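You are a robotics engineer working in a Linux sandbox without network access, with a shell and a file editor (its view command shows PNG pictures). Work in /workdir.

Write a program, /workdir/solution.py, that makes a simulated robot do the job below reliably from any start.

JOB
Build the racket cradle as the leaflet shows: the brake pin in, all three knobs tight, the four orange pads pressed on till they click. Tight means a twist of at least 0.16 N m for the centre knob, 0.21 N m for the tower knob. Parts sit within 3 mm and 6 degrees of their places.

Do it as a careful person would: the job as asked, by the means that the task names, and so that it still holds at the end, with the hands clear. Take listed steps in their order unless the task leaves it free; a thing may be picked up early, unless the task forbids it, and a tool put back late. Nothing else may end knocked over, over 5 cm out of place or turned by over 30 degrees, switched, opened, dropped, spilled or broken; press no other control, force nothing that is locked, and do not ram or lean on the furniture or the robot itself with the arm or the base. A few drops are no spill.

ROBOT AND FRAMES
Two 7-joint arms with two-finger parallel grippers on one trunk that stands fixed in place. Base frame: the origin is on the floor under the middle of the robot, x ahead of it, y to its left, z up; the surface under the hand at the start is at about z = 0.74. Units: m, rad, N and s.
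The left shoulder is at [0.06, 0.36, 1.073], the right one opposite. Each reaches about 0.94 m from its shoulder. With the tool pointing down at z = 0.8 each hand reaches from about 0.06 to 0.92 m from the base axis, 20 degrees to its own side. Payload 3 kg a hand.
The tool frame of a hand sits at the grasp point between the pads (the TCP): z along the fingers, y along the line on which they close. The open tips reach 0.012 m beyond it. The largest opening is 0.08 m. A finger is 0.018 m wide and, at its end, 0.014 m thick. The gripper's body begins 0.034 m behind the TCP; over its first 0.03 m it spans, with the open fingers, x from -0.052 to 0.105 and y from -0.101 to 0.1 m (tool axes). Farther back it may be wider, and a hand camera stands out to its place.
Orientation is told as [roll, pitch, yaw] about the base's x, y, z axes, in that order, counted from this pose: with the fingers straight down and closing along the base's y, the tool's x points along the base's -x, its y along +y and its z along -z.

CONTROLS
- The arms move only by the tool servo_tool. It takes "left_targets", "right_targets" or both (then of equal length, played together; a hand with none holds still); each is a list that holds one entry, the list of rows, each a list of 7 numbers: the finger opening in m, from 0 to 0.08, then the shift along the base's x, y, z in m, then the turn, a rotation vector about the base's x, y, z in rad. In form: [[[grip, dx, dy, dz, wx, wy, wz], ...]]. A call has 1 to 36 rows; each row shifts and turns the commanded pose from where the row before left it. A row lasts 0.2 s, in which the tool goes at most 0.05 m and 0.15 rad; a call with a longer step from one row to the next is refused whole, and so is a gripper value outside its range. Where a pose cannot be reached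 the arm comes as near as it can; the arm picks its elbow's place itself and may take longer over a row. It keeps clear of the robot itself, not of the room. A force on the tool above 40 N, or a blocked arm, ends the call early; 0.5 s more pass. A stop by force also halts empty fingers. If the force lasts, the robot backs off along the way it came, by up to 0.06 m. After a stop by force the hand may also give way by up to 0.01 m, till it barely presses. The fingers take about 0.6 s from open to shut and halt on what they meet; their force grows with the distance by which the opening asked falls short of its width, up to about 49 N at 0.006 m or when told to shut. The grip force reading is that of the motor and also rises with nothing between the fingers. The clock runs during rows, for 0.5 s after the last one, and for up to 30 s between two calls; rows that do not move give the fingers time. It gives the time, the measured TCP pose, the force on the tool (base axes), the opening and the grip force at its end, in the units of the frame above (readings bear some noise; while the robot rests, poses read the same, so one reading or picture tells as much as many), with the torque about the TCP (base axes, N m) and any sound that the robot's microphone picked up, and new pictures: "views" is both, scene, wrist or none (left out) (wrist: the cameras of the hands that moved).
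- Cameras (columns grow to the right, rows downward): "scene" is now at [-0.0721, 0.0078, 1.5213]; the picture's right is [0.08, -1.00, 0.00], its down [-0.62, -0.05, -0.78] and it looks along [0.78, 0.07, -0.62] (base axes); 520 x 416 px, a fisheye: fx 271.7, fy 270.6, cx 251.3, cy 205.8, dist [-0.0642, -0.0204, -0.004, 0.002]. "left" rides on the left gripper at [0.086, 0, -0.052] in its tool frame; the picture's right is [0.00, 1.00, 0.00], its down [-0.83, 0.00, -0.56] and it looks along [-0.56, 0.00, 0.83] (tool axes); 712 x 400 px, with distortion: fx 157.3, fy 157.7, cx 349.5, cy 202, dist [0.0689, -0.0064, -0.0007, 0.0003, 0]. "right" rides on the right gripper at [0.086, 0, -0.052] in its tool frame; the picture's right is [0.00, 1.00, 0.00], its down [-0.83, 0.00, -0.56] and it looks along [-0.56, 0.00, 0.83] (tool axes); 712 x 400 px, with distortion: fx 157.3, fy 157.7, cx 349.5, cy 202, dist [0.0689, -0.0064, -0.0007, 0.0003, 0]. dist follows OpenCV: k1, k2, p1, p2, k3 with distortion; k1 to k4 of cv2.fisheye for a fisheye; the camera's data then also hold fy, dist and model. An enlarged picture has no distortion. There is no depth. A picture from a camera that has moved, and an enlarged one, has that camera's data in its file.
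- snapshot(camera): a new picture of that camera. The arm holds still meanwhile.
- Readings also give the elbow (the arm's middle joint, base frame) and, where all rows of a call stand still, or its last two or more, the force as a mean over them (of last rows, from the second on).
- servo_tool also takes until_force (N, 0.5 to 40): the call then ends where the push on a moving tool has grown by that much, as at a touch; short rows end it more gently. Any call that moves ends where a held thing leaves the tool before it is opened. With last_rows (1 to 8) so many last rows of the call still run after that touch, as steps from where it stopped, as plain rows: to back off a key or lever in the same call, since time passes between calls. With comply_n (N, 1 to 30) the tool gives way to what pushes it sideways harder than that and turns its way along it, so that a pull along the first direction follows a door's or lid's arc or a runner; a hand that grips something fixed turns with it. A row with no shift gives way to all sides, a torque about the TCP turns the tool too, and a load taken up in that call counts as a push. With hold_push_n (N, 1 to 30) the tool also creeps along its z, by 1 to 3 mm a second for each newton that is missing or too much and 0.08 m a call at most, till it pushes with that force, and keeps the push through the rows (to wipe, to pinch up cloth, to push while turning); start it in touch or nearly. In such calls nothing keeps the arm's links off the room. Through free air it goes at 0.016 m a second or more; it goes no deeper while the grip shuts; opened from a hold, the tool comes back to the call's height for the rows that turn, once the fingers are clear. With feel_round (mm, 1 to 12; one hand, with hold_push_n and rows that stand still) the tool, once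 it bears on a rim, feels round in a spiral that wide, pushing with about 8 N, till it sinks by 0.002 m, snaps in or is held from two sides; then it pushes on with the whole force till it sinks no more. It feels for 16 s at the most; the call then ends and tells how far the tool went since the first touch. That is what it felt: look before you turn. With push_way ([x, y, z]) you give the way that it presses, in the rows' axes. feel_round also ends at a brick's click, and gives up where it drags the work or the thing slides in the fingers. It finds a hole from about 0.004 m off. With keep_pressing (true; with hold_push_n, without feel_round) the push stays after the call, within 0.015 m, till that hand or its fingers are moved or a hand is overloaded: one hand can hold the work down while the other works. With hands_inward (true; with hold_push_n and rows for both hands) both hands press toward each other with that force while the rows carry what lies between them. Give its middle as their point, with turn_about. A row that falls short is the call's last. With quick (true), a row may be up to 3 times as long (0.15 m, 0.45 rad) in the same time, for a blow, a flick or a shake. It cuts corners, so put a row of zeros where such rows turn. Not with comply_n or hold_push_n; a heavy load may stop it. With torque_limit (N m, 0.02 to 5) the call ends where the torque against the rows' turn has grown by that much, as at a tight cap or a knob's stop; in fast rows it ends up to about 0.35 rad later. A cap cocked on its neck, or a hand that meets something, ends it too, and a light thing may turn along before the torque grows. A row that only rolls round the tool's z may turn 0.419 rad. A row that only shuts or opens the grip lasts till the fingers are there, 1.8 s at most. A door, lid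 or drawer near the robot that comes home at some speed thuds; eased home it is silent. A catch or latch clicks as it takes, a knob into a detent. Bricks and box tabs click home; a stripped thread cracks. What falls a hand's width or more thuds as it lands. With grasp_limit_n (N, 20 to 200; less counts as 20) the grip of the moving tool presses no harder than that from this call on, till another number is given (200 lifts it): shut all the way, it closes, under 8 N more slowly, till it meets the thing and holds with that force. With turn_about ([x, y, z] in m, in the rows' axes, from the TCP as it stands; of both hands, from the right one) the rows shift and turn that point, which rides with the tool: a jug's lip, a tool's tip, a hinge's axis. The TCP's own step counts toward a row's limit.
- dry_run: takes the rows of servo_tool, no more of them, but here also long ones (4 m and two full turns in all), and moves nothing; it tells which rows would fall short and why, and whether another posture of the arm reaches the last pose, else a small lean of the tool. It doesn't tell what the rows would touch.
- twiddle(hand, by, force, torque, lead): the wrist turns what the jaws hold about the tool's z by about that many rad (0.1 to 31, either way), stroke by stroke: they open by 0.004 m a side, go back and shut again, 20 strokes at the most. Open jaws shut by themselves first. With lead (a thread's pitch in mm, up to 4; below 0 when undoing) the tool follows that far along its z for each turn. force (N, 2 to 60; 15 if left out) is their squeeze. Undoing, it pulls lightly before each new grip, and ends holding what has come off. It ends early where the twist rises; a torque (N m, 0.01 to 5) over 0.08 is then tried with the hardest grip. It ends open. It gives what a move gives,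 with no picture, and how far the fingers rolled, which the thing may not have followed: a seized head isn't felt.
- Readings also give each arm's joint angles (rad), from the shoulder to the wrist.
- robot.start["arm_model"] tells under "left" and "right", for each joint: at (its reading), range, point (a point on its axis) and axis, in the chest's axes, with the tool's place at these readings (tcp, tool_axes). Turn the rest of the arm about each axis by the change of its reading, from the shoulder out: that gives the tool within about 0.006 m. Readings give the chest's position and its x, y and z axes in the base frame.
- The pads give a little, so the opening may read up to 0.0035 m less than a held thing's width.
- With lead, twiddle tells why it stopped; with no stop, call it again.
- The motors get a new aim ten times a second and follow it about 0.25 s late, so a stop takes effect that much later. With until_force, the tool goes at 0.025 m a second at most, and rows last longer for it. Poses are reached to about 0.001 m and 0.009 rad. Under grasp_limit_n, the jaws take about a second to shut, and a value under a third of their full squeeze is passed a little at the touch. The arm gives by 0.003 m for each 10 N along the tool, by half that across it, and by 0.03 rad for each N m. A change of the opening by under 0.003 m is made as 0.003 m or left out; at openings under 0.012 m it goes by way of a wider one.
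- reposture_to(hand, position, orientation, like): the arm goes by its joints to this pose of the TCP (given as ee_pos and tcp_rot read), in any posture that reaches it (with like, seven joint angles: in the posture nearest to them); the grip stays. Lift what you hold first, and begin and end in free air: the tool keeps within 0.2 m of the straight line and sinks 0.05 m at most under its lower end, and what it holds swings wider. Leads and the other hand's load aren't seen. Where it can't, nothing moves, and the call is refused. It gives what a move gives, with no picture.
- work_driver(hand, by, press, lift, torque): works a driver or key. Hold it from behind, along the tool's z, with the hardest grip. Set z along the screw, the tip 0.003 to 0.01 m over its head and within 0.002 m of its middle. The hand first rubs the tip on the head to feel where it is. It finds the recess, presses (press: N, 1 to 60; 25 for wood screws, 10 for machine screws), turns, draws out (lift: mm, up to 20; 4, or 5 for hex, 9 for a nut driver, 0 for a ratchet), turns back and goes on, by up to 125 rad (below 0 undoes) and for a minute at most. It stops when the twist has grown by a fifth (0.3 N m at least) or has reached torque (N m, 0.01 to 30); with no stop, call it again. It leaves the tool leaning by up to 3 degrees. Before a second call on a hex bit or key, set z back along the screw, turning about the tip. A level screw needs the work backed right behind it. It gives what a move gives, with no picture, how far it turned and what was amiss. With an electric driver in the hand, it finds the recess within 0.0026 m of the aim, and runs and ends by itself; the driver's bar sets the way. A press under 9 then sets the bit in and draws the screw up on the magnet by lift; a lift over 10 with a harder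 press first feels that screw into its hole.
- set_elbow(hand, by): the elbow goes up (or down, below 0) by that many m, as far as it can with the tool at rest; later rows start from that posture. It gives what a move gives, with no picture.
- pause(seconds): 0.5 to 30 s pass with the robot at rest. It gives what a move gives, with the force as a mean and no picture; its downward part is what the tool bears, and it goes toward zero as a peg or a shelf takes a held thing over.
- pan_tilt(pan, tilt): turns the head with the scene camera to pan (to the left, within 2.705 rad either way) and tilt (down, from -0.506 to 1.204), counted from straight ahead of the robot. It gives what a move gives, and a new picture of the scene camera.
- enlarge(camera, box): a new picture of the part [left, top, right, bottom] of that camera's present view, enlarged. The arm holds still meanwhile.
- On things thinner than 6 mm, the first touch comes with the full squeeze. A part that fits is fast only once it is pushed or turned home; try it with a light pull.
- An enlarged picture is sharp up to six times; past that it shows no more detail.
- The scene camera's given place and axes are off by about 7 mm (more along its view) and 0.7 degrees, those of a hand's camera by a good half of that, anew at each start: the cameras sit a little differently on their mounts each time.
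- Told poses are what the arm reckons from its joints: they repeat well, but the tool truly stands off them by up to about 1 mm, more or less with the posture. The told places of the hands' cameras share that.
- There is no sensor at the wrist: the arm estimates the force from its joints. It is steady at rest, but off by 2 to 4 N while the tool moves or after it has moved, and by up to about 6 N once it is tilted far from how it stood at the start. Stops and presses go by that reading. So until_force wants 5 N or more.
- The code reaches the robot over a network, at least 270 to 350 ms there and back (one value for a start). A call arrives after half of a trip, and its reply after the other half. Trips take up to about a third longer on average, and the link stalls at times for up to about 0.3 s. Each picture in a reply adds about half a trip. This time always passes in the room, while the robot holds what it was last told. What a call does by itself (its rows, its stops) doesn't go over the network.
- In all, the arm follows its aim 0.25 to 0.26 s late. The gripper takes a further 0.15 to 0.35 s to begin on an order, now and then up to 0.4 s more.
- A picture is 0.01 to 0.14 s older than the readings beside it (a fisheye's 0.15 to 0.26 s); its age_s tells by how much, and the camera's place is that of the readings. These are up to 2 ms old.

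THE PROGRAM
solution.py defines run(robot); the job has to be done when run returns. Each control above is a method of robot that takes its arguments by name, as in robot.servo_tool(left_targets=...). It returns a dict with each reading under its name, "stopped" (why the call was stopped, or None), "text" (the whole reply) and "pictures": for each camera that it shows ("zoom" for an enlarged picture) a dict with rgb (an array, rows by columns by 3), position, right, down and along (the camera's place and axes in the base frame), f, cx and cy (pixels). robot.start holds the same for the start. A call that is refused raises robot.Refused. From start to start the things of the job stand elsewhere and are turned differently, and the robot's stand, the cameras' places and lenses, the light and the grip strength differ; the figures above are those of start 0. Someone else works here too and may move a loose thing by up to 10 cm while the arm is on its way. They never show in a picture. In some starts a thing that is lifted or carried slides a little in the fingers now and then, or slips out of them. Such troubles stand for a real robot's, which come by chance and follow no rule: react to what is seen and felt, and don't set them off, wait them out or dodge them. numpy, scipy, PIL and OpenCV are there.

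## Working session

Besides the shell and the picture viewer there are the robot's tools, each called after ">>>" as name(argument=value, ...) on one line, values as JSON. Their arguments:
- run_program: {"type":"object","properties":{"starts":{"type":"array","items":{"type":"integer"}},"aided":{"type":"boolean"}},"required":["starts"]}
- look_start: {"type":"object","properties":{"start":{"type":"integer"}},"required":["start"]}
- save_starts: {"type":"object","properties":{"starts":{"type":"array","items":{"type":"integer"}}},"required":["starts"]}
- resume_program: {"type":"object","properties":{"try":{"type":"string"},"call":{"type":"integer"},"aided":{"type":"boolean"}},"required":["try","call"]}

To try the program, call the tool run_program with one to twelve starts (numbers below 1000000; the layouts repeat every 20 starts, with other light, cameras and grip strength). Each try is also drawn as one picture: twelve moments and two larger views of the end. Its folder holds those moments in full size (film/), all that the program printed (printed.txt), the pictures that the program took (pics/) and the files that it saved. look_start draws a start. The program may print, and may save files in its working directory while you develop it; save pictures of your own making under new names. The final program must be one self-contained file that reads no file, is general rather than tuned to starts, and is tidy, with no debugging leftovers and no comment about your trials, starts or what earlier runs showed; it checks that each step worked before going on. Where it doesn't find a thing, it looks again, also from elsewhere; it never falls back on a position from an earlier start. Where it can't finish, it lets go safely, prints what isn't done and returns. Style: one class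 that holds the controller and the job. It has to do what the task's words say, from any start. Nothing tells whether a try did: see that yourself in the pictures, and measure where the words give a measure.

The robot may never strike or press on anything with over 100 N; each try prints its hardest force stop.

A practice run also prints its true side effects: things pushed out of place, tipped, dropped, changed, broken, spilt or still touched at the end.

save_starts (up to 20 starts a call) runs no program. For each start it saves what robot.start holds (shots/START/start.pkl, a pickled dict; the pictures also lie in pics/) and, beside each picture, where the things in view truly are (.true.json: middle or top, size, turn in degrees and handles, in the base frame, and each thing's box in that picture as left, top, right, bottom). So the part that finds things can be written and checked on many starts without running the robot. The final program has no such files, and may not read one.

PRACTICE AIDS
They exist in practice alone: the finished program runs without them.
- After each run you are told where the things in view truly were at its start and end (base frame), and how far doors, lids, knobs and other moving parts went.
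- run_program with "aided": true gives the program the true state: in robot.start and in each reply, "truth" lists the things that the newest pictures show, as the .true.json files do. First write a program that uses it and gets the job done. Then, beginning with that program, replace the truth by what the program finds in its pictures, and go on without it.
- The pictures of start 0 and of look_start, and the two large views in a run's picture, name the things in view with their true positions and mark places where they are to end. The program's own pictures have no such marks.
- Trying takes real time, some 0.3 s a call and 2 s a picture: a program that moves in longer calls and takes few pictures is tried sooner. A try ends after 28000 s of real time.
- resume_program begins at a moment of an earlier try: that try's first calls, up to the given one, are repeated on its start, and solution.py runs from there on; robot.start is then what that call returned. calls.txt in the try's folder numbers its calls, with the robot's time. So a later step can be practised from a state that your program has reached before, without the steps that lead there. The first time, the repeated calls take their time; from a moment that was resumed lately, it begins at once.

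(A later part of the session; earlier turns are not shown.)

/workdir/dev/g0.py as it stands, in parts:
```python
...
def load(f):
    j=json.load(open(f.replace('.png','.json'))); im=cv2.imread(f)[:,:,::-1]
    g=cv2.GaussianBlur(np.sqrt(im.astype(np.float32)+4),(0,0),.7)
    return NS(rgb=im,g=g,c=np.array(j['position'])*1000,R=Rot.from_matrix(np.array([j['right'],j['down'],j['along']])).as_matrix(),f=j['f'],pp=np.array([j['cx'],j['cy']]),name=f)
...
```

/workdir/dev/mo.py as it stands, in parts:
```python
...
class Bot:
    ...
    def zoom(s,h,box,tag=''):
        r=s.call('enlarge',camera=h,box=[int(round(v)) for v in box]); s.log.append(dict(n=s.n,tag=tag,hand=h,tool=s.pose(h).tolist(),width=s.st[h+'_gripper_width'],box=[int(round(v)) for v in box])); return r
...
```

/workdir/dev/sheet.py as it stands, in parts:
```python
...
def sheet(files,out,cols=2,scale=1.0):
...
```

>>> run_program(starts=[1,2,3,5,6,7,8,9,11,13,15,17], aided=true)

```text
start 1: the program ran to its end; ended at 92 s after 45 calls; force stops 0; side effects: none; picture: runs/010_start1/film.png
truly, at the start (base frame, m): cradle base middle [0.577, 0.127, 0.78], turned 130.0 degrees; thrust ring middle [0.752, -0.205, 0.752], turned 90.0 degrees; turntable bar middle [0.775, 0.134, 0.79], turned -103.0 degrees; brake pin middle [0.537, -0.184, 0.757], turned -10.0 degrees; tower block middle [0.68, -0.149, 0.773], turned -90.0 degrees; shoulder arm middle [0.754, 0.459, 0.776], turned -1.0 degrees; head support middle [0.543, 0.518, 0.775], turned -91.0 degrees; tower block middle [0.596, -0.308, 0.773], turned -159.0 degrees; shoulder arm middle [0.639, 0.462, 0.776], turned -1.0 degrees; head support middle [0.541, 0.413, 0.775], turned -91.0 degrees; centre knob middle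 [0.691, -0.286, 0.757], turned 3.0 degrees; tower knob middle [0.521, -0.248, 0.757], turned -101.0 degrees; shoulder pad middle [0.528, -0.111, 0.761], turned -97.0 degrees; shoulder pad middle [0.622, -0.201, 0.761], turned -138.0 degrees; tower knob middle [0.759, -0.309, 0.757], turned 178.0 degrees; shoulder pad middle [0.529, -0.302, 0.761], turned 27.0 degrees
truly, at the end (base frame, m): cradle base middle [0.577, 0.127, 0.78], turned 130.0 degrees; thrust ring middle [0.752, -0.205, 0.752], turned 90.0 degrees; turntable bar middle [0.775, 0.134, 0.79], turned -103.0 degrees; brake pin middle [0.537, -0.184, 0.757], turned -10.0 degrees; tower block middle [0.68, -0.149, 0.773], turned -90.0 degrees; shoulder arm middle [0.754, 0.459, 0.776], turned -1.0 degrees; head support middle [0.543, 0.518, 0.775], turned -91.0 degrees; tower block middle [0.596, -0.308, 0.773], turned -159.0 degrees; shoulder arm middle [0.639, 0.462, 0.776], turned -1.0 degrees; head support middle [0.541, 0.413, 0.775], turned -91.0 degrees; centre knob middle [0.691, -0.286, 0.757], turned 3.0 degrees; tower knob middle [0.521, -0.248, 0.757], turned -101.0 degrees; shoulder pad middle [0.528, -0.111, 0.761], turned -97.0 degrees; shoulder pad middle [0.622, -0.201, 0.761], turned -138.0 degrees; tower knob middle [0.759, -0.309, 0.757], turned 178.0 degrees; shoulder pad middle [0.529, -0.302, 0.761], turned 27.0 degrees
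real 72

start 2: the program ran to its end; ended at 82 s after 45 calls; force stops 0; side effects: none; picture: runs/010_start2/film.png
truly, at the start (base frame, m): cradle base middle [0.55, 0.13, 0.78], turned 169.0 degrees; thrust ring middle [0.693, -0.256, 0.752], turned 87.0 degrees; turntable bar middle [0.722, 0.091, 0.79], turned 93.0 degrees; brake pin middle [0.689, -0.321, 0.776], turned 87.0 degrees; tower block middle [0.486, -0.264, 0.773], turned 87.0 degrees; shoulder arm middle [0.684, 0.453, 0.776], turned 7.0 degrees; head support middle [0.467, 0.48, 0.775], turned -83.0 degrees; tower block middle [0.629, -0.355, 0.773], turned -75.0 degrees; shoulder arm middle [0.57, 0.439, 0.776], turned 7.0 degrees; head support middle [0.48, 0.376, 0.775], turned -83.0 degrees; centre knob middle [0.697, -0.191, 0.757], turned 87.0 degrees; tower knob middle [0.538, -0.236, 0.757], turned -90.0 degrees; shoulder pad middle [0.556, -0.151, 0.761], turned 92.0 degrees; shoulder pad middle [0.459, -0.195, 0.761], turned -118.0 degrees; tower knob middle [0.519, -0.344, 0.757], turned 66.0 degrees; shoulder pad middle [0.62, -0.297, 0.761], turned 111.0 degrees
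truly, at the end (base frame, m): cradle base middle [0.55, 0.13, 0.78], turned 169.0 degrees; thrust ring middle [0.693, -0.256, 0.752], turned 87.0 degrees; turntable bar middle [0.722, 0.091, 0.79], turned 93.0 degrees; brake pin middle [0.689, -0.321, 0.776], turned 87.0 degrees; tower block middle [0.486, -0.264, 0.773], turned 87.0 degrees; shoulder arm middle [0.684, 0.453, 0.776], turned 7.0 degrees; head support middle [0.467, 0.48, 0.775], turned -83.0 degrees; tower block middle [0.629, -0.355, 0.773], turned -75.0 degrees; shoulder arm middle [0.57, 0.439, 0.776], turned 7.0 degrees; head support middle [0.48, 0.376, 0.775], turned -83.0 degrees; centre knob middle [0.697, -0.191, 0.757], turned 87.0 degrees; tower knob middle [0.538, -0.236, 0.757], turned -90.0 degrees; shoulder pad middle [0.556, -0.151, 0.761], turned 92.0 degrees; shoulder pad middle [0.459, -0.195, 0.761], turned -118.0 degrees; tower knob middle [0.519, -0.344, 0.757], turned 66.0 degrees; shoulder pad middle [0.62, -0.297, 0.761], turned 111.0 degrees
real 67

start 3: the program ran to its end; ended at 89 s after 45 calls; force stops 0; side effects: none; picture: runs/010_start3/film.png
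truly, at the start (base frame, m): cradle base middle [0.668, 0.174, 0.78], turned -93.0 degrees; thrust ring middle [0.752, -0.205, 0.752], turned 90.0 degrees; turntable bar middle [0.807, 0.13, 0.79], turned -92.0 degrees; brake pin middle [0.517, -0.222, 0.757], turned 58.0 degrees; tower block middle [0.682, -0.139, 0.773], turned 105.0 degrees; shoulder arm middle [0.738, 0.464, 0.776], turned 6.0 degrees; head support middle [0.487, 0.569, 0.772], turned 115.0 degrees; tower block middle [0.67, -0.305, 0.773], turned 99.0 degrees; shoulder arm middle [0.624, 0.453, 0.776], turned 6.0 degrees; head support middle [0.536, 0.4, 0.775], turned 113.0 degrees; centre knob middle [0.761, -0.136, 0.757], turned -65.0 degrees; tower knob middle [0.605, -0.155, 0.757], turned 90.0 degrees; shoulder pad middle [0.548, -0.118, 0.761], turned -175.0 degrees; shoulder pad middle [0.6, -0.292, 0.761], turned -58.0 degrees; tower knob middle [0.534, -0.282, 0.757], turned -48.0 degrees; shoulder pad middle [0.637, -0.205, 0.761], turned 137.0 degrees
truly, at the end (base frame, m): cradle base middle [0.668, 0.174, 0.78], turned -93.0 degrees; thrust ring middle [0.752, -0.205, 0.752], turned 90.0 degrees; turntable bar middle [0.807, 0.13, 0.79], turned -92.0 degrees; brake pin middle [0.517, -0.222, 0.757], turned 58.0 degrees; tower block middle [0.682, -0.139, 0.773], turned 105.0 degrees; shoulder arm middle [0.738, 0.464, 0.776], turned 6.0 degrees; head support middle [0.487, 0.569, 0.772], turned 115.0 degrees; tower block middle [0.67, -0.305, 0.773], turned 99.0 degrees; shoulder arm middle [0.624, 0.453, 0.776], turned 6.0 degrees; head support middle [0.536, 0.4, 0.775], turned 113.0 degrees; centre knob middle [0.761, -0.136, 0.757], turned -65.0 degrees; tower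 knob middle [0.605, -0.155, 0.757], turned 90.0 degrees; shoulder pad middle [0.548, -0.118, 0.761], turned -175.0 degrees; shoulder pad middle [0.6, -0.292, 0.761], turned -58.0 degrees; tower knob middle [0.534, -0.282, 0.757], turned -48.0 degrees; shoulder pad middle [0.637, -0.205, 0.761], turned 137.0 degrees
real 72

start 5: the program ran to its end; ended at 78 s after 43 calls; force stops 0; side effects: none; picture: runs/010_start5/film.png
truly, at the start (base frame, m): cradle base middle [0.426, 0.144, 0.78], turned 128.0 degrees; thrust ring middle [0.583, -0.217, 0.752], turned -159.0 degrees; turntable bar middle [0.639, 0.14, 0.79], turned -96.0 degrees; brake pin middle [0.418, -0.158, 0.757], turned -69.0 degrees; tower block middle [0.53, -0.149, 0.773], turned -90.0 degrees; shoulder arm middle [0.61, 0.49, 0.776], turned 176.0 degrees; head support middle [0.393, 0.523, 0.775], turned -95.0 degrees; tower block middle [0.548, -0.305, 0.773], turned 32.0 degrees; shoulder arm middle [0.486, 0.568, 0.776], turned -12.0 degrees; head support middle [0.471, 0.391, 0.775], turned 60.0 degrees; centre knob middle [0.602, -0.14, 0.757], turned 90.0 degrees; tower knob middle [0.364, -0.273, 0.757], turned -29.0 degrees; shoulder pad middle [0.364, -0.115, 0.761], turned -80.0 degrees; shoulder pad middle [0.478, -0.251, 0.761], turned 0.0 degrees; tower knob middle [0.418, -0.257, 0.757], turned 0.0 degrees; shoulder pad middle [0.49, -0.207, 0.761], turned 175.0 degrees
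truly, at the end (base frame, m): cradle base middle [0.426, 0.144, 0.78], turned 128.0 degrees; thrust ring middle [0.583, -0.217, 0.752], turned -159.0 degrees; turntable bar middle [0.639, 0.14, 0.79], turned -96.0 degrees; brake pin middle [0.418, -0.158, 0.757], turned -69.0 degrees; tower block middle [0.53, -0.149, 0.773], turned -90.0 degrees; shoulder arm middle [0.61, 0.49, 0.776], turned 176.0 degrees; head support middle [0.393, 0.523, 0.775], turned -95.0 degrees; tower block middle [0.548, -0.305, 0.773], turned 32.0 degrees; shoulder arm middle [0.486, 0.568, 0.776], turned -12.0 degrees; head support middle [0.471, 0.391, 0.775], turned 60.0 degrees; centre knob middle [0.602, -0.14, 0.757], turned 90.0 degrees; tower knob middle [0.364, -0.273, 0.757], turned -29.0 degrees; shoulder pad middle [0.364, -0.115, 0.761], turned -80.0 degrees; shoulder pad middle [0.478, -0.251, 0.761], turned 0.0 degrees; tower knob middle [0.418, -0.257, 0.757], turned 0.0 degrees; shoulder pad middle [0.49, -0.207, 0.761], turned 175.0 degrees
real 62

start 6: the program ran to its end; ended at 81 s after 43 calls; force stops 0; side effects: none; picture: runs/010_start6/film.png
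truly, at the start (base frame, m): cradle base middle [0.481, 0.207, 0.78], turned -108.0 degrees; thrust ring middle [0.581, -0.29, 0.752], turned -56.0 degrees; turntable bar middle [0.69, 0.131, 0.79], turned 78.0 degrees; brake pin middle [0.422, -0.144, 0.757], turned -78.0 degrees; tower block middle [0.581, -0.144, 0.773], turned 73.0 degrees; shoulder arm middle [0.646, 0.478, 0.776], turned -2.0 degrees; head support middle [0.375, 0.582, 0.767], turned 67.0 degrees; tower block middle [0.576, -0.212, 0.773], turned -16.0 degrees; shoulder arm middle [0.531, 0.482, 0.776], turned -2.0 degrees; head support middle [0.437, 0.498, 0.775], turned 54.0 degrees; centre knob middle [0.641, -0.143, 0.757], turned 88.0 degrees; tower knob middle [0.509, -0.198, 0.757], turned 34.0 degrees; shoulder pad middle [0.515, -0.101, 0.761], turned -146.0 degrees; shoulder pad middle [0.448, -0.192, 0.761], turned 174.0 degrees; tower knob middle [0.491, -0.254, 0.757], turned 88.0 degrees; shoulder pad middle [0.408, -0.211, 0.761], turned 0.0 degrees
truly, at the end (base frame, m): cradle base middle [0.481, 0.207, 0.78], turned -108.0 degrees; thrust ring middle [0.581, -0.29, 0.752], turned -56.0 degrees; turntable bar middle [0.69, 0.131, 0.79], turned 78.0 degrees; brake pin middle [0.422, -0.144, 0.757], turned -78.0 degrees; tower block middle [0.581, -0.144, 0.773], turned 73.0 degrees; shoulder arm middle [0.646, 0.478, 0.776], turned -2.0 degrees; head support middle [0.375, 0.582, 0.767], turned 67.0 degrees; tower block middle [0.576, -0.212, 0.773], turned -16.0 degrees; shoulder arm middle [0.531, 0.482, 0.776], turned -2.0 degrees; head support middle [0.437, 0.498, 0.775], turned 54.0 degrees; centre knob middle [0.641, -0.143, 0.757], turned 88.0 degrees; tower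 knob middle [0.509, -0.198, 0.757], turned 34.0 degrees; shoulder pad middle [0.515, -0.101, 0.761], turned -146.0 degrees; shoulder pad middle [0.448, -0.192, 0.761], turned 174.0 degrees; tower knob middle [0.491, -0.254, 0.757], turned 88.0 degrees; shoulder pad middle [0.408, -0.211, 0.761], turned 0.0 degrees
real 63

start 7: the program ran to its end; ended at 85 s after 45 calls; force stops 0; side effects: none; picture: runs/010_start7/film.png
truly, at the start (base frame, m): cradle base middle [0.565, 0.022, 0.78], turned -68.0 degrees; thrust ring middle [0.752, -0.255, 0.752], turned 90.0 degrees; turntable bar middle [0.768, 0.094, 0.79], turned 70.0 degrees; brake pin middle [0.55, -0.198, 0.757], turned -2.0 degrees; tower block middle [0.67, -0.247, 0.773], turned 162.0 degrees; shoulder arm middle [0.721, 0.432, 0.776], turned -4.0 degrees; head support middle [0.513, 0.5, 0.775], turned -94.0 degrees; tower block middle [0.704, -0.348, 0.773], turned 174.0 degrees; shoulder arm middle [0.607, 0.44, 0.776], turned -4.0 degrees; head support middle [0.507, 0.395, 0.775], turned -94.0 degrees; centre knob middle [0.752, -0.19, 0.757], turned 90.0 degrees; tower knob middle [0.77, -0.349, 0.757], turned 99.0 degrees; shoulder pad middle [0.462, -0.12, 0.752], turned 37.0 degrees; shoulder pad middle [0.512, -0.197, 0.761], turned -9.0 degrees; tower knob middle [0.596, -0.266, 0.757], turned -17.0 degrees; shoulder pad middle [0.511, -0.307, 0.761], turned -62.0 degrees
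truly, at the end (base frame, m): cradle base middle [0.565, 0.022, 0.78], turned -68.0 degrees; thrust ring middle [0.752, -0.255, 0.752], turned 90.0 degrees; turntable bar middle [0.768, 0.094, 0.79], turned 70.0 degrees; brake pin middle [0.55, -0.198, 0.757], turned -2.0 degrees; tower block middle [0.67, -0.247, 0.773], turned 162.0 degrees; shoulder arm middle [0.721, 0.432, 0.776], turned -4.0 degrees; head support middle [0.513, 0.5, 0.775], turned -94.0 degrees; tower block middle [0.704, -0.348, 0.773], turned 174.0 degrees; shoulder arm middle [0.607, 0.44, 0.776], turned -4.0 degrees; head support middle [0.507, 0.395, 0.775], turned -94.0 degrees; centre knob middle [0.752, -0.19, 0.757], turned 90.0 degrees; tower knob middle [0.77, -0.349, 0.757], turned 99.0 degrees; shoulder pad middle [0.462, -0.12, 0.752], turned 37.0 degrees; shoulder pad middle [0.512, -0.197, 0.761], turned -9.0 degrees; tower knob middle [0.596, -0.266, 0.757], turned -17.0 degrees; shoulder pad middle [0.62, -0.318, 0.761], turned 81.0 degrees
real 67

start 8: the program ran to its end; ended at 83 s after 45 calls; force stops 0; side effects: none; picture: runs/010_start8/film.png
truly, at the start (base frame, m): cradle base middle [0.462, 0.007, 0.78], turned 15.0 degrees; thrust ring middle [0.588, -0.252, 0.752], turned 0.0 degrees; turntable bar middle [0.634, 0.057, 0.79], turned -86.0 degrees; brake pin middle [0.465, -0.354, 0.757], turned 164.0 degrees; tower block middle [0.516, -0.232, 0.773], turned 126.0 degrees; shoulder arm middle [0.582, 0.452, 0.776], turned -2.0 degrees; head support middle [0.389, 0.525, 0.775], turned -99.0 degrees; tower block middle [0.53, -0.309, 0.773], turned -90.0 degrees; shoulder arm middle [0.467, 0.457, 0.776], turned -2.0 degrees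; head support middle [0.368, 0.409, 0.775], turned -92.0 degrees; centre knob middle [0.602, -0.19, 0.757], turned 90.0 degrees; tower knob middle [0.435, -0.197, 0.757], turned 172.0 degrees; shoulder pad middle [0.503, -0.153, 0.761], turned 37.0 degrees; shoulder pad middle [0.485, -0.305, 0.761], turned -121.0 degrees; tower knob middle [0.582, -0.356, 0.757], turned -120.0 degrees; shoulder pad middle [0.383, -0.281, 0.761], turned 90.0 degrees
truly, at the end (base frame, m): cradle base middle [0.462, 0.007, 0.78], turned 15.0 degrees; thrust ring middle [0.588, -0.252, 0.752], turned 0.0 degrees; turntable bar middle [0.634, 0.057, 0.79], turned -86.0 degrees; brake pin middle [0.465, -0.354, 0.757], turned 164.0 degrees; tower block middle [0.516, -0.232, 0.773], turned 126.0 degrees; shoulder arm middle [0.582, 0.452, 0.776], turned -2.0 degrees; head support middle [0.389, 0.525, 0.775], turned -99.0 degrees; tower block middle [0.53, -0.309, 0.773], turned -90.0 degrees; shoulder arm middle [0.467, 0.457, 0.776], turned -2.0 degrees; head support middle [0.368, 0.409, 0.775], turned -92.0 degrees; centre knob middle [0.602, -0.19, 0.757], turned 90.0 degrees; tower knob middle [0.435, -0.197, 0.757], turned 172.0 degrees; shoulder pad middle [0.503, -0.153, 0.761], turned 37.0 degrees; shoulder pad middle [0.485, -0.305, 0.761], turned -121.0 degrees; tower knob middle [0.582, -0.356, 0.757], turned -120.0 degrees; shoulder pad middle [0.383, -0.281, 0.761], turned 90.0 degrees
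real 65

start 9: the program ran to its end; ended at 84 s after 45 calls; force stops 0; side effects: none; picture: runs/010_start9/film.png
truly, at the start (base frame, m): cradle base middle [0.518, 0.03, 0.78], turned -90.0 degrees; thrust ring middle [0.702, -0.205, 0.752], turned 90.0 degrees; turntable bar middle [0.728, 0.119, 0.79], turned -80.0 degrees; brake pin middle [0.702, -0.27, 0.776], turned 90.0 degrees; tower block middle [0.638, -0.157, 0.773], turned 60.0 degrees; shoulder arm middle [0.711, 0.449, 0.776], turned 2.0 degrees; head support middle [0.488, 0.554, 0.775], turned -53.0 degrees; tower block middle [0.614, -0.302, 0.773], turned 106.0 degrees; shoulder arm middle [0.596, 0.445, 0.776], turned 2.0 degrees; head support middle [0.5, 0.426, 0.775], turned -48.0 degrees; centre knob middle [0.702, -0.14, 0.757], turned 90.0 degrees; tower knob middle [0.576, -0.156, 0.757], turned -35.0 degrees; shoulder pad middle [0.483, -0.127, 0.761], turned 90.0 degrees; shoulder pad middle [0.483, -0.179, 0.761], turned 90.0 degrees; tower knob middle [0.616, -0.233, 0.757], turned 102.0 degrees; shoulder pad middle [0.534, -0.215, 0.761], turned -89.0 degrees
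truly, at the end (base frame, m): cradle base middle [0.518, 0.03, 0.78], turned -90.0 degrees; thrust ring middle [0.702, -0.205, 0.752], turned 90.0 degrees; turntable bar middle [0.728, 0.119, 0.79], turned -80.0 degrees; brake pin middle [0.702, -0.27, 0.776], turned 90.0 degrees; tower block middle [0.638, -0.157, 0.773], turned 60.0 degrees; shoulder arm middle [0.711, 0.449, 0.776], turned 2.0 degrees; head support middle [0.488, 0.554, 0.775], turned -53.0 degrees; tower block middle [0.614, -0.302, 0.773], turned 106.0 degrees; shoulder arm middle [0.596, 0.445, 0.776], turned 2.0 degrees; head support middle [0.5, 0.426, 0.775], turned -48.0 degrees; centre knob middle [0.702, -0.14, 0.757], turned 90.0 degrees; tower knob middle [0.576, -0.156, 0.757], turned -35.0 degrees; shoulder pad middle [0.483, -0.127, 0.761], turned 90.0 degrees; shoulder pad middle [0.483, -0.179, 0.761], turned 90.0 degrees; tower knob middle [0.616, -0.233, 0.757], turned 102.0 degrees; shoulder pad middle [0.534, -0.215, 0.761], turned -89.0 degrees
real 67

start 11: the program ran to its end; ended at 86 s after 45 calls; force stops 0; side effects: none; picture: runs/010_start11/film.png
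truly, at the start (base frame, m): cradle base middle [0.597, 0.182, 0.78], turned -44.0 degrees; thrust ring middle [0.752, -0.205, 0.752], turned 90.0 degrees; turntable bar middle [0.81, 0.108, 0.79], turned -80.0 degrees; brake pin middle [0.69, -0.256, 0.757], turned -63.0 degrees; tower block middle [0.68, -0.149, 0.773], turned -90.0 degrees; shoulder arm middle [0.727, 0.478, 0.776], turned 8.0 degrees; head support middle [0.491, 0.611, 0.752], turned -171.0 degrees; tower block middle [0.547, -0.282, 0.773], turned -171.0 degrees; shoulder arm middle [0.613, 0.462, 0.776], turned 8.0 degrees; head support middle [0.524, 0.398, 0.775], turned -82.0 degrees; centre knob middle [0.732, -0.144, 0.757], turned -85.0 degrees; tower knob middle [0.623, -0.14, 0.757], turned -179.0 degrees; shoulder pad middle [0.473, -0.238, 0.753], turned 70.0 degrees; shoulder pad middle [0.58, -0.21, 0.761], turned -29.0 degrees; tower knob middle [0.631, -0.235, 0.757], turned 176.0 degrees; shoulder pad middle [0.609, -0.299, 0.761], turned -159.0 degrees
truly, at the end (base frame, m): cradle base middle [0.597, 0.182, 0.78], turned -44.0 degrees; thrust ring middle [0.752, -0.205, 0.752], turned 90.0 degrees; turntable bar middle [0.81, 0.108, 0.79], turned -80.0 degrees; brake pin middle [0.69, -0.256, 0.757], turned -63.0 degrees; tower block middle [0.68, -0.149, 0.773], turned -90.0 degrees; shoulder arm middle [0.727, 0.478, 0.776], turned 8.0 degrees; head support middle [0.491, 0.611, 0.752], turned -171.0 degrees; tower block middle [0.547, -0.282, 0.773], turned -171.0 degrees; shoulder arm middle [0.613, 0.462, 0.776], turned 8.0 degrees; head support middle [0.524, 0.398, 0.775], turned -82.0 degrees; centre knob middle [0.732, -0.144, 0.757], turned -85.0 degrees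; tower knob middle [0.623, -0.14, 0.757], turned -179.0 degrees; shoulder pad middle [0.473, -0.238, 0.753], turned 70.0 degrees; shoulder pad middle [0.58, -0.21, 0.761], turned -29.0 degrees; tower knob middle [0.631, -0.235, 0.757], turned 176.0 degrees; shoulder pad middle [0.609, -0.299, 0.761], turned -159.0 degrees
real 68

start 13: the program ran to its end; ended at 89 s after 43 calls; force stops 0; side effects: none; picture: runs/010_start13/film.png
truly, at the start (base frame, m): cradle base middle [0.707, 0.061, 0.78], turned -108.0 degrees; thrust ring middle [0.852, -0.205, 0.752], turned 90.0 degrees; turntable bar middle [0.899, 0.112, 0.79], turned -93.0 degrees; brake pin middle [0.706, -0.202, 0.757], turned 25.0 degrees; tower block middle [0.778, -0.228, 0.773], turned -159.0 degrees; shoulder arm middle [0.873, 0.441, 0.776], turned -6.0 degrees; head support middle [0.667, 0.515, 0.775], turned -96.0 degrees; tower block middle [0.775, -0.289, 0.773], turned -168.0 degrees; shoulder arm middle [0.759, 0.452, 0.776], turned -6.0 degrees; head support middle [0.657, 0.411, 0.775], turned -96.0 degrees; centre knob middle [0.852, -0.14, 0.757], turned 90.0 degrees; tower knob middle [0.695, -0.13, 0.757], turned -137.0 degrees; shoulder pad middle [0.603, -0.191, 0.761], turned -6.0 degrees; shoulder pad middle [0.658, -0.195, 0.761], turned -121.0 degrees; tower knob middle [0.705, -0.255, 0.757], turned 90.0 degrees; shoulder pad middle [0.617, -0.257, 0.761], turned 10.0 degrees
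truly, at the end (base frame, m): cradle base middle [0.707, 0.061, 0.78], turned -108.0 degrees; thrust ring middle [0.852, -0.205, 0.752], turned 90.0 degrees; turntable bar middle [0.899, 0.112, 0.79], turned -93.0 degrees; brake pin middle [0.706, -0.202, 0.757], turned 25.0 degrees; tower block middle [0.778, -0.228, 0.773], turned -159.0 degrees; shoulder arm middle [0.873, 0.441, 0.776], turned -6.0 degrees; head support middle [0.667, 0.515, 0.775], turned -96.0 degrees; tower block middle [0.775, -0.289, 0.773], turned -168.0 degrees; shoulder arm middle [0.759, 0.452, 0.776], turned -6.0 degrees; head support middle [0.657, 0.411, 0.775], turned -96.0 degrees; centre knob middle [0.852, -0.14, 0.757], turned 90.0 degrees; tower knob middle [0.695, -0.13, 0.757], turned -137.0 degrees; shoulder pad middle [0.603, -0.191, 0.761], turned -6.0 degrees; shoulder pad middle [0.658, -0.195, 0.761], turned -121.0 degrees; tower knob middle [0.705, -0.255, 0.757], turned 90.0 degrees; shoulder pad middle [0.617, -0.257, 0.761], turned 10.0 degrees
real 72

start 15: the program ran to its end; ended at 90 s after 45 calls; force stops 0; side effects: none; picture: runs/010_start15/film.png
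truly, at the start (base frame, m): cradle base middle [0.525, 0.22, 0.78], turned -98.0 degrees; thrust ring middle [0.702, -0.155, 0.752], turned 90.0 degrees; turntable bar middle [0.722, 0.176, 0.79], turned -108.0 degrees; brake pin middle [0.498, -0.189, 0.757], turned -50.0 degrees; tower block middle [0.63, -0.099, 0.773], turned -90.0 degrees; shoulder arm middle [0.685, 0.545, 0.776], turned 0.0 degrees; head support middle [0.456, 0.574, 0.775], turned 98.0 degrees; tower block middle [0.613, -0.166, 0.773], turned -77.0 degrees; shoulder arm middle [0.57, 0.545, 0.776], turned 0.0 degrees; head support middle [0.462, 0.485, 0.775], turned -87.0 degrees; centre knob middle [0.702, -0.09, 0.757], turned 90.0 degrees; tower knob middle [0.464, -0.136, 0.757], turned -59.0 degrees; shoulder pad middle [0.555, -0.051, 0.761], turned 143.0 degrees; shoulder pad middle [0.643, -0.258, 0.761], turned 37.0 degrees; tower knob middle [0.543, -0.194, 0.757], turned -95.0 degrees; shoulder pad middle [0.594, -0.281, 0.752], turned 177.0 degrees
truly, at the end (base frame, m): cradle base middle [0.525, 0.22, 0.78], turned -98.0 degrees; thrust ring middle [0.702, -0.155, 0.752], turned 90.0 degrees; turntable bar middle [0.722, 0.176, 0.79], turned -108.0 degrees; brake pin middle [0.498, -0.189, 0.757], turned -50.0 degrees; tower block middle [0.63, -0.099, 0.773], turned -90.0 degrees; shoulder arm middle [0.685, 0.545, 0.776], turned 0.0 degrees; head support middle [0.456, 0.574, 0.775], turned 98.0 degrees; tower block middle [0.613, -0.166, 0.773], turned -77.0 degrees; shoulder arm middle [0.57, 0.545, 0.776], turned 0.0 degrees; head support middle [0.462, 0.485, 0.775], turned -87.0 degrees; centre knob middle [0.702, -0.09, 0.757], turned 90.0 degrees; tower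 knob middle [0.464, -0.136, 0.757], turned -59.0 degrees; shoulder pad middle [0.555, -0.051, 0.761], turned 143.0 degrees; shoulder pad middle [0.643, -0.258, 0.761], turned 37.0 degrees; tower knob middle [0.543, -0.194, 0.757], turned -95.0 degrees; shoulder pad middle [0.594, -0.281, 0.752], turned 177.0 degrees
real 72

start 17: the program ran to its end; ended at 82 s after 43 calls; force stops 0; side effects: none; picture: runs/010_start17/film.png
truly, at the start (base frame, m): cradle base middle [0.414, 0.001, 0.78], turned 114.0 degrees; thrust ring middle [0.552, -0.405, 0.752], turned 90.0 degrees; turntable bar middle [0.595, -0.103, 0.79], turned -94.0 degrees; brake pin middle [0.361, -0.405, 0.757], turned 136.0 degrees; tower block middle [0.48, -0.349, 0.773], turned -90.0 degrees; shoulder arm middle [0.537, 0.295, 0.776], turned 7.0 degrees; head support middle [0.343, 0.344, 0.775], turned -81.0 degrees; tower block middle [0.501, -0.508, 0.773], turned -90.0 degrees; shoulder arm middle [0.423, 0.281, 0.776], turned 7.0 degrees; head support middle [0.348, 0.195, 0.775], turned 94.0 degrees; centre knob middle [0.552, -0.34, 0.757], turned 90.0 degrees; tower knob middle [0.482, -0.437, 0.757], turned -67.0 degrees; shoulder pad middle [0.295, -0.286, 0.753], turned 74.0 degrees; shoulder pad middle [0.308, -0.414, 0.761], turned 83.0 degrees; tower knob middle [0.405, -0.455, 0.757], turned 90.0 degrees; shoulder pad middle [0.415, -0.414, 0.761], turned 86.0 degrees
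truly, at the end (base frame, m): cradle base middle [0.414, 0.001, 0.78], turned 114.0 degrees; thrust ring middle [0.552, -0.405, 0.752], turned 90.0 degrees; turntable bar middle [0.595, -0.103, 0.79], turned -94.0 degrees; brake pin middle [0.361, -0.405, 0.757], turned 136.0 degrees; tower block middle [0.48, -0.349, 0.773], turned -90.0 degrees; shoulder arm middle [0.537, 0.295, 0.776], turned 7.0 degrees; head support middle [0.343, 0.344, 0.775], turned -81.0 degrees; tower block middle [0.501, -0.508, 0.773], turned -90.0 degrees; shoulder arm middle [0.423, 0.281, 0.776], turned 7.0 degrees; head support middle [0.348, 0.195, 0.775], turned 94.0 degrees; centre knob middle [0.552, -0.34, 0.757], turned 90.0 degrees; tower knob middle [0.482, -0.437, 0.757], turned -67.0 degrees; shoulder pad middle [0.295, -0.286, 0.753], turned 74.0 degrees; shoulder pad middle [0.308, -0.414, 0.761], turned 83.0 degrees; tower knob middle [0.405, -0.455, 0.757], turned 90.0 degrees; shoulder pad middle [0.415, -0.414, 0.761], turned 86.0 degrees
real 66
```

```bash
cd /workdir; cat > dev/ds.py <<'E'
import json,glob
RUNS={int(r.split('start')[1]):r for r in sorted(glob.glob('/workdir/runs/009_*')+glob.glob('/workdir/runs/010_*'))}
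def files(s,tag): return [f"{RUNS[s]}/pics/{e['n']:03d}_zoom.png" for e in json.load(open(RUNS[s]+'/log.json')) if e['tag'].startswith(tag)]
E
python3 - <<'E'
import sys; sys.path.insert(0,'dev')
from ds import *; from sheet import sheet
F=[files(s,'head')[0] for s in (3,9,11,5)]+[files(5,'shoulder arm')[0]]+[files(s,'brake')[0] for s in (2,8,11,7)]+[files(s,'shoulder pad')[0] for s in (7,15,17)]
sheet(F,'/tmp/a.png',3,.75)
sheet([files(s,'survey tray')[1] for s in (1,2,3,5,6,7,8,9,11,13,15,17)],'/tmp/b.png',3,.75)
E
```

```text
Traceback (most recent call last):
  File "<stdin>", line 3, in <module>
IndexError: list index out of range
```

View /tmp/a.png

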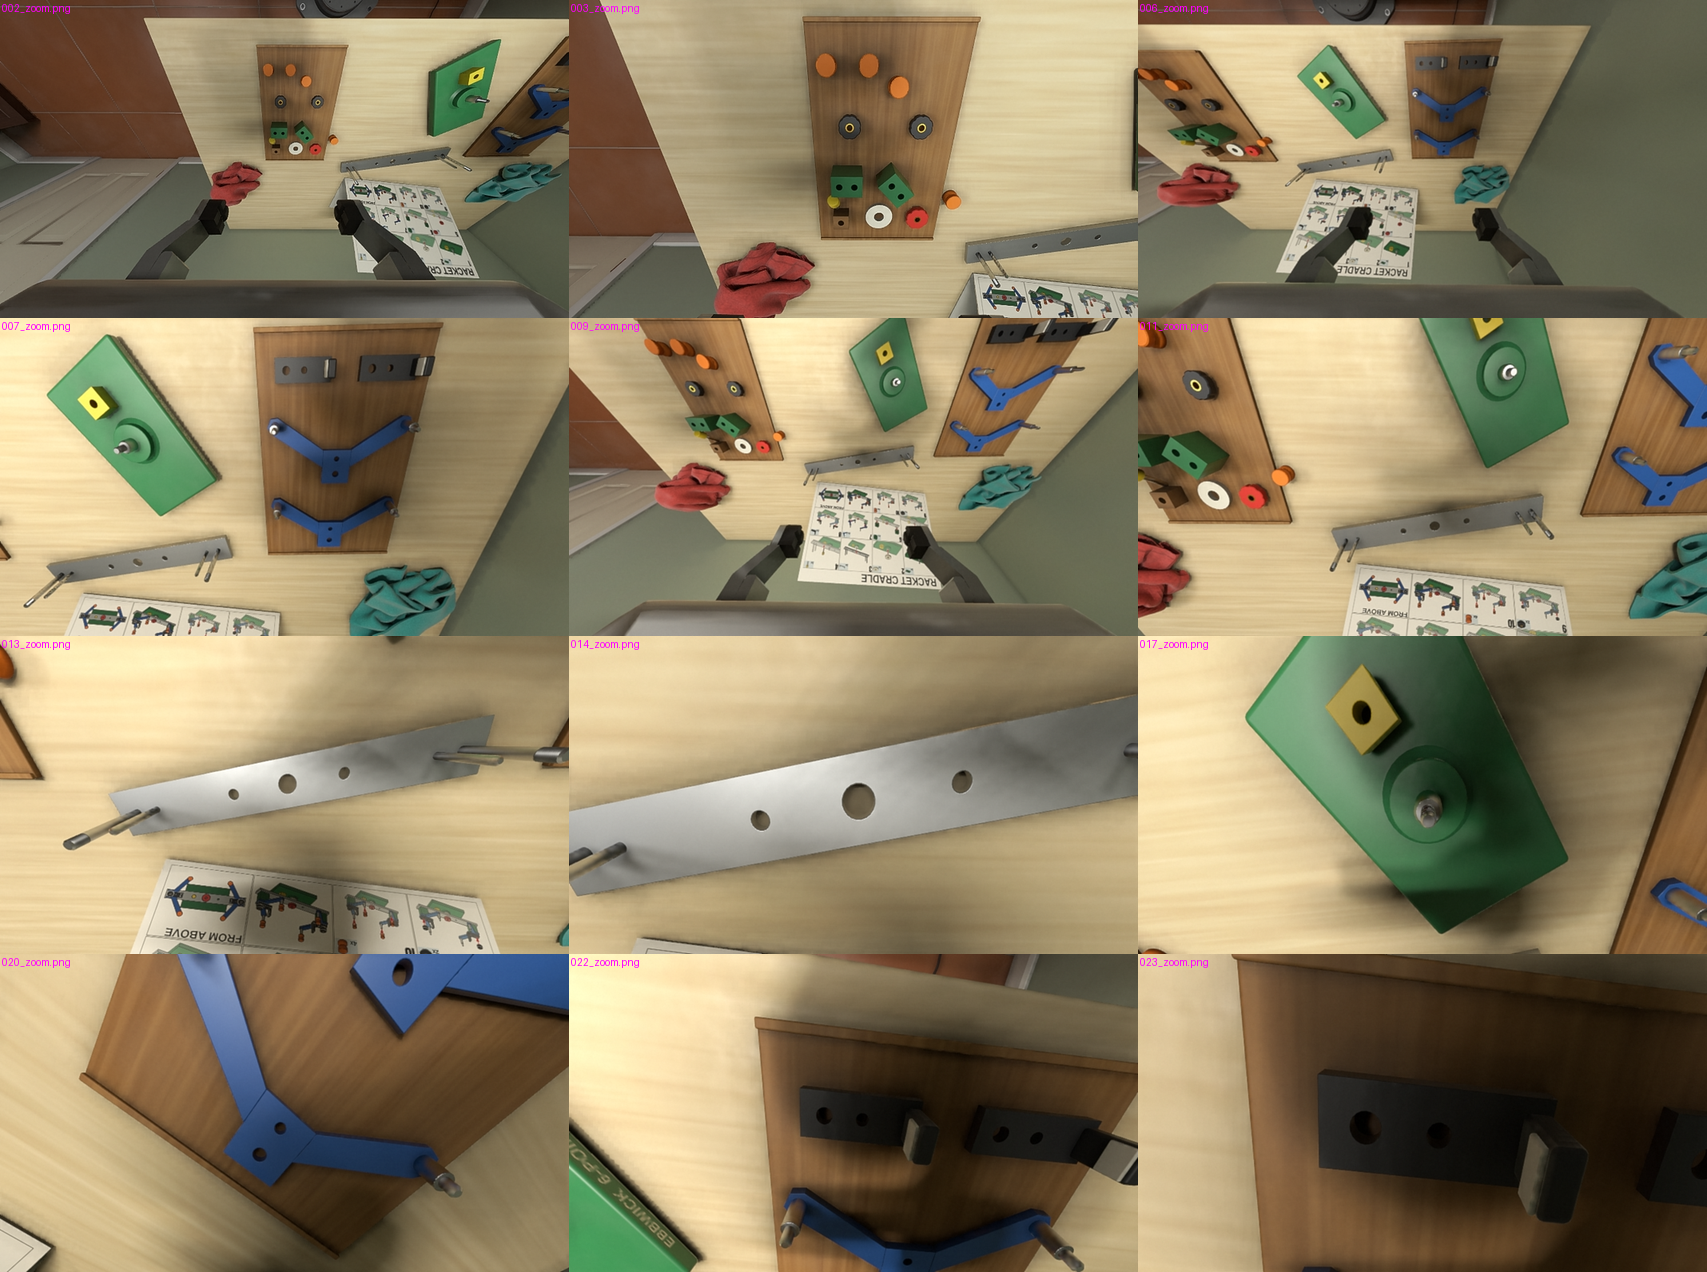

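View /tmp/b.png

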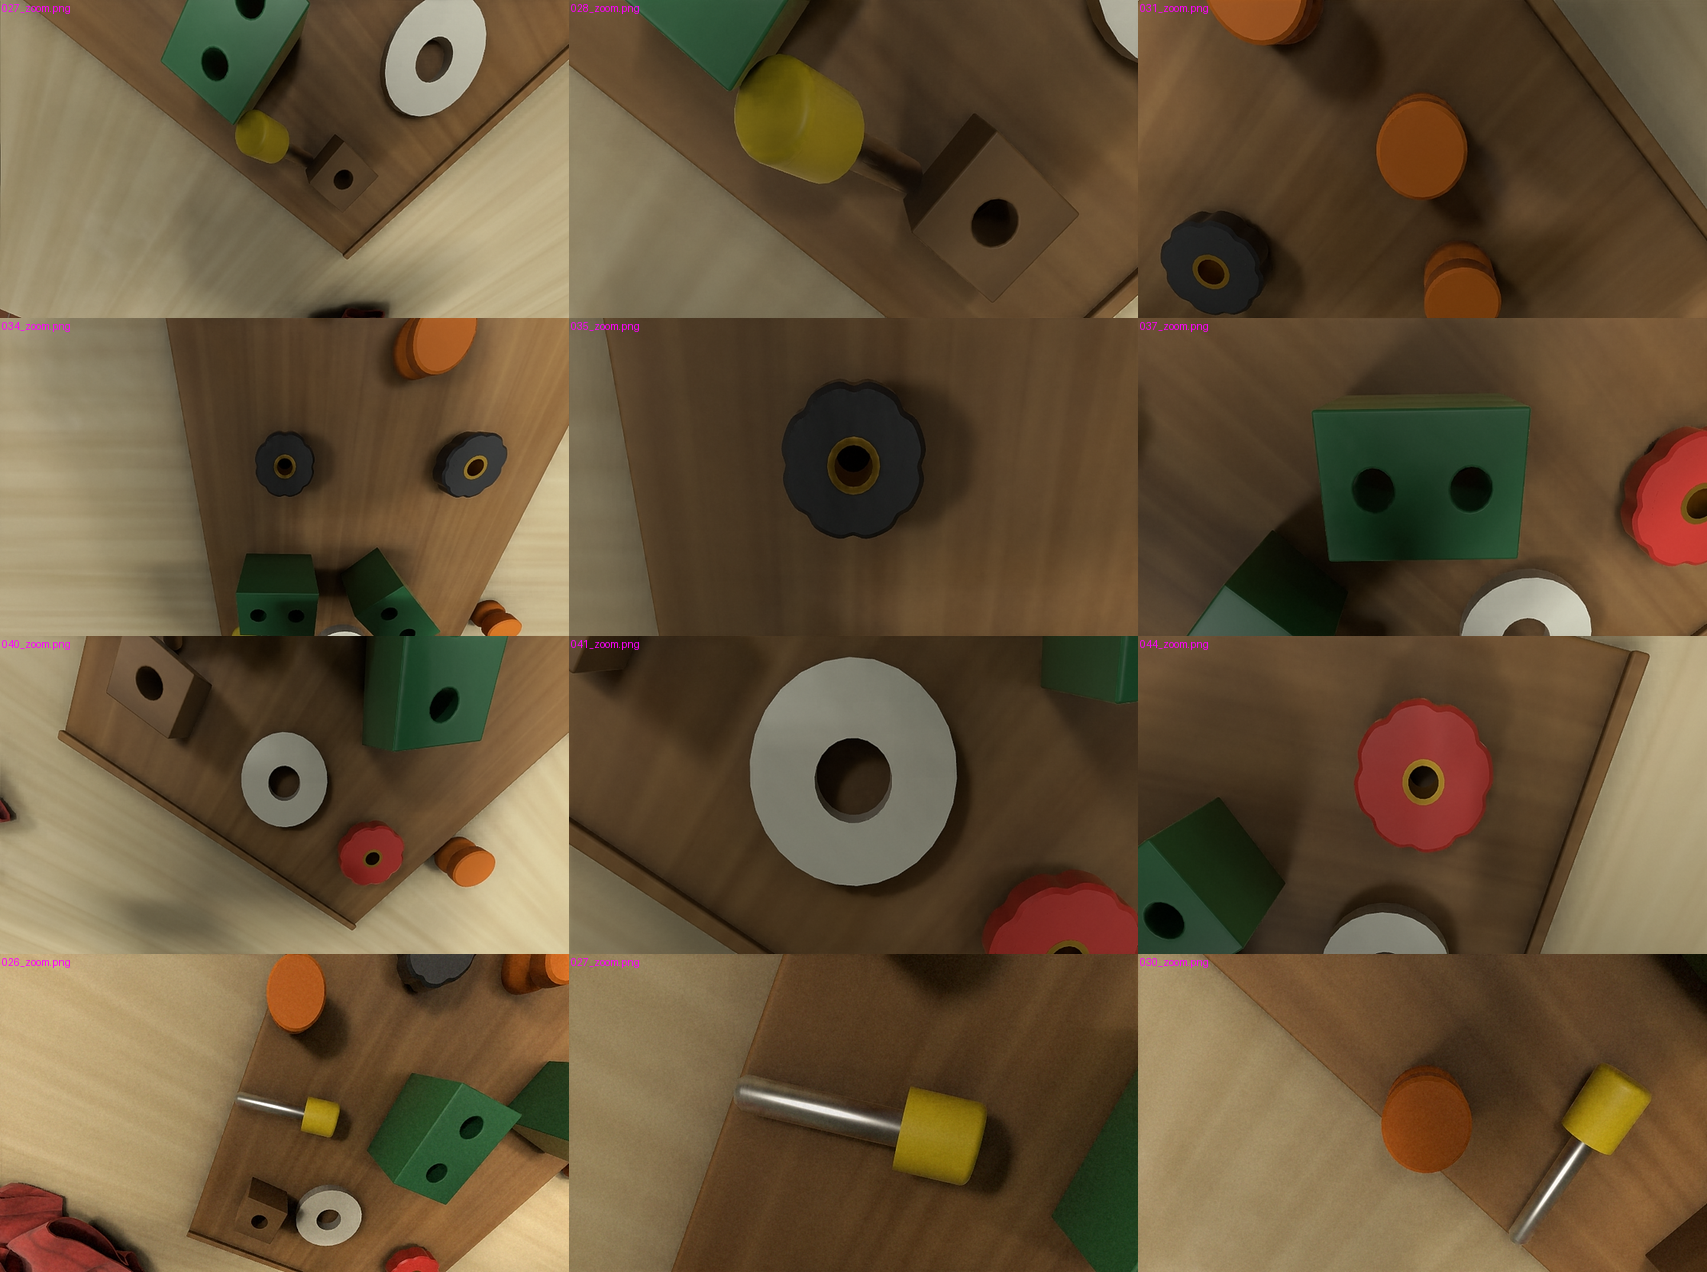

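```bash
cd /workdir; python3 - <<'E'
import sys; sys.path.insert(0,'dev')
from ds import *; from sheet import sheet
for s in RUNS: print(s,[e['tag'][:6] for e in json.load(open(RUNS[s]+'/log.json'))]) if s in(5,6,13,17) else 0
F=sum([files(s,'head')[:1] for s in (3,9,11,5)]+[files(5,'shoulder arm')[:1]]+[files(s,'brake')[:1] for s in (2,8,11,7)]+[files(s,'shoulder pad')[:1] for s in (7,15,17)],[])
sheet(F,'/tmp/c.png',3,.7)
E
```

```text
13 ['survey', 'survey', 'survey', 'cradle', 'survey', 'calib', 'calib', 'calib', 'should', 'head s', 'head s', 'survey', 'calib', 'calib', 'calib', 'brake ', 'brake ', 'should', 'tower ', 'tower ', 'thrust', 'centre']
17 ['survey', 'survey', 'survey', 'turnta', 'cradle', 'survey', 'calib', 'calib', 'calib', 'should', 'head s', 'head s', 'survey', 'calib', 'calib', 'calib', 'brake ', 'brake ', 'tower ', 'tower ', 'thrust', 'centre']
5 ['survey', 'survey', 'survey', 'turnta', 'cradle', 'survey', 'calib', 'calib', 'calib', 'should', 'head s', 'head s', 'survey', 'calib', 'calib', 'brake ', 'brake ', 'should', 'tower ', 'tower ', 'thrust', 'centre']
6 ['survey', 'survey', 'survey', 'turnta', 'cradle', 'survey', 'calib', 'calib', 'calib', 'should', 'head s', 'head s', 'survey', 'calib', 'calib', 'brake ', 'brake ', 'should', 'tower ', 'tower ', 'thrust', 'centre']Traceback (most recent call last):
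  File "<stdin>", line 5, in <module>
  File "/workdir/dev/sheet.py", line 4, in sheet
    ims=[Image.open(f).convert('RGB') for f in files]
         ~~~~~~~~~~^^^
    fp = builtins.open(filename, "rb")
FileNotFoundError: [Errno 2] No such file or directory: '/workdir/runs/010_start3/pics/022_zoom.png'
```

View /tmp/c.png

```text
The path /tmp/c.png does not exist. Please provide a valid path.
```

```bash
cd /workdir; ls runs/010_start3 runs/010_start3/pics | tr '\n' ' '; cat runs/010_start3/printed.txt; python3 -c "
import json; print([(e['n'],e['tag']) for e in json.load(open('runs/010_start3/log.json'))])"; tail -5 runs/010_start3/calls.txt; ls runs/009_start4/pics | tr '\n' ' '
```

```text
runs/010_start3: calls.txt film film.png log.json pics printed.txt solution.py  runs/010_start3/pics: 000_left.json 000_left.png 000_right.json 000_right.png 000_scene.json 000_scene.png 002_zoom.json 002_zoom.png 005_zoom.json 005_zoom.png 007_zoom.json 007_zoom.png 010_zoom.json 010_zoom.png 013_zoom.json 013_zoom.png 015_zoom.json 015_zoom.png 018_zoom.json 018_zoom.png 020_zoom.json 020_zoom.png 023_zoom.json 023_zoom.png 026_zoom.json 026_zoom.png 028_zoom.json 028_zoom.png 029_zoom.json 029_zoom.png 033_zoom.json 033_zoom.png 036_zoom.json 036_zoom.png 038_zoom.json 038_zoom.png 041_zoom.json 041_zoom.png 043_zoom.json 043_zoom.png 044_zoom.json 044_zoom.png 047_zoom.json 047_zoom.png 049_zoom.json 049_zoom.png 052_zoom.json 052_zoom.png 054_zoom.json 054_zoom.png 057_zoom.json 057_zoom.png real 72
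[(2, 'survey wide'), (4, 'survey wide'), (6, 'survey middle'), (8, 'turntable bar'), (10, 'cradle base'), (12, 'survey tray'), (14, 'calib'), (16, 'calib'), (18, 'calib'), (20, 'shoulder arm'), (22, 'head support'), (23, 'head support'), (26, 'survey tray'), (28, 'calib'), (30, 'calib'), (32, 'calib'), (34, 'brake pin'), (35, 'brake pin'), (37, 'shoulder pad'), (39, 'tower knob'), (41, 'tower block'), (43, 'thrust ring'), (45, 'centre knob')]
41 82.6 s enlarge
42 85.8 s servo_tool
43 86.1 s enlarge
44 88.7 s servo_tool
45 89.0 s enlarge
000_left.json 000_left.png 000_right.json 000_right.png 000_scene.json 000_scene.png 002_zoom.json 002_zoom.png 003_zoom.json 003_zoom.png 006_zoom.json 006_zoom.png 007_zoom.json 007_zoom.png 009_zoom.json 009_zoom.png 011_zoom.json 011_zoom.png 013_zoom.json 013_zoom.png 014_zoom.json 014_zoom.png 017_zoom.json 017_zoom.png 020_zoom.json 020_zoom.png 022_zoom.json 022_zoom.png 023_zoom.json 023_zoom.png 027_zoom.json 027_zoom.png 028_zoom.json 028_zoom.png 031_zoom.json 031_zoom.png 034_zoom.json 034_zoom.png 035_zoom.json 035_zoom.png 037_zoom.json 037_zoom.png 040_zoom.json 040_zoom.png 041_zoom.json 041_zoom.png 044_zoom.json 044_zoom.png 
```

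```bash
cd /workdir; cat > dev/ds.py <<'E'
import json,glob
RUNS={int(r.split('start')[1]):r for r in sorted(glob.glob('/workdir/runs/009_*')+glob.glob('/workdir/runs/010_*'))}
def entries(s,tag=''):
    L=json.load(open(RUNS[s]+'/log.json')); F=sorted(glob.glob(RUNS[s]+'/pics/*zoom.png')); assert len(L)==len(F)
    return [dict(e,file=f) for e,f in zip(L,F) if e['tag'].startswith(tag)]
def files(s,tag): return [e['file'] for e in entries(s,tag)]
E
python3 - <<'E'
import sys; sys.path.insert(0,'dev')
from ds import *; from sheet import sheet
F=sum([files(s,'head')[:1] for s in (3,9,11,5)]+[files(5,'shoulder arm')[:1]]+[files(s,'brake')[:1] for s in (2,8,11,7)]+[files(s,'shoulder pad')[:1] for s in (7,15,17)]+[files(s,'survey tray')[1:] for s in (3,6,13,17)],[])
sheet(F,'/tmp/c.png',3,.7)
E
```

```text
(no output)
```

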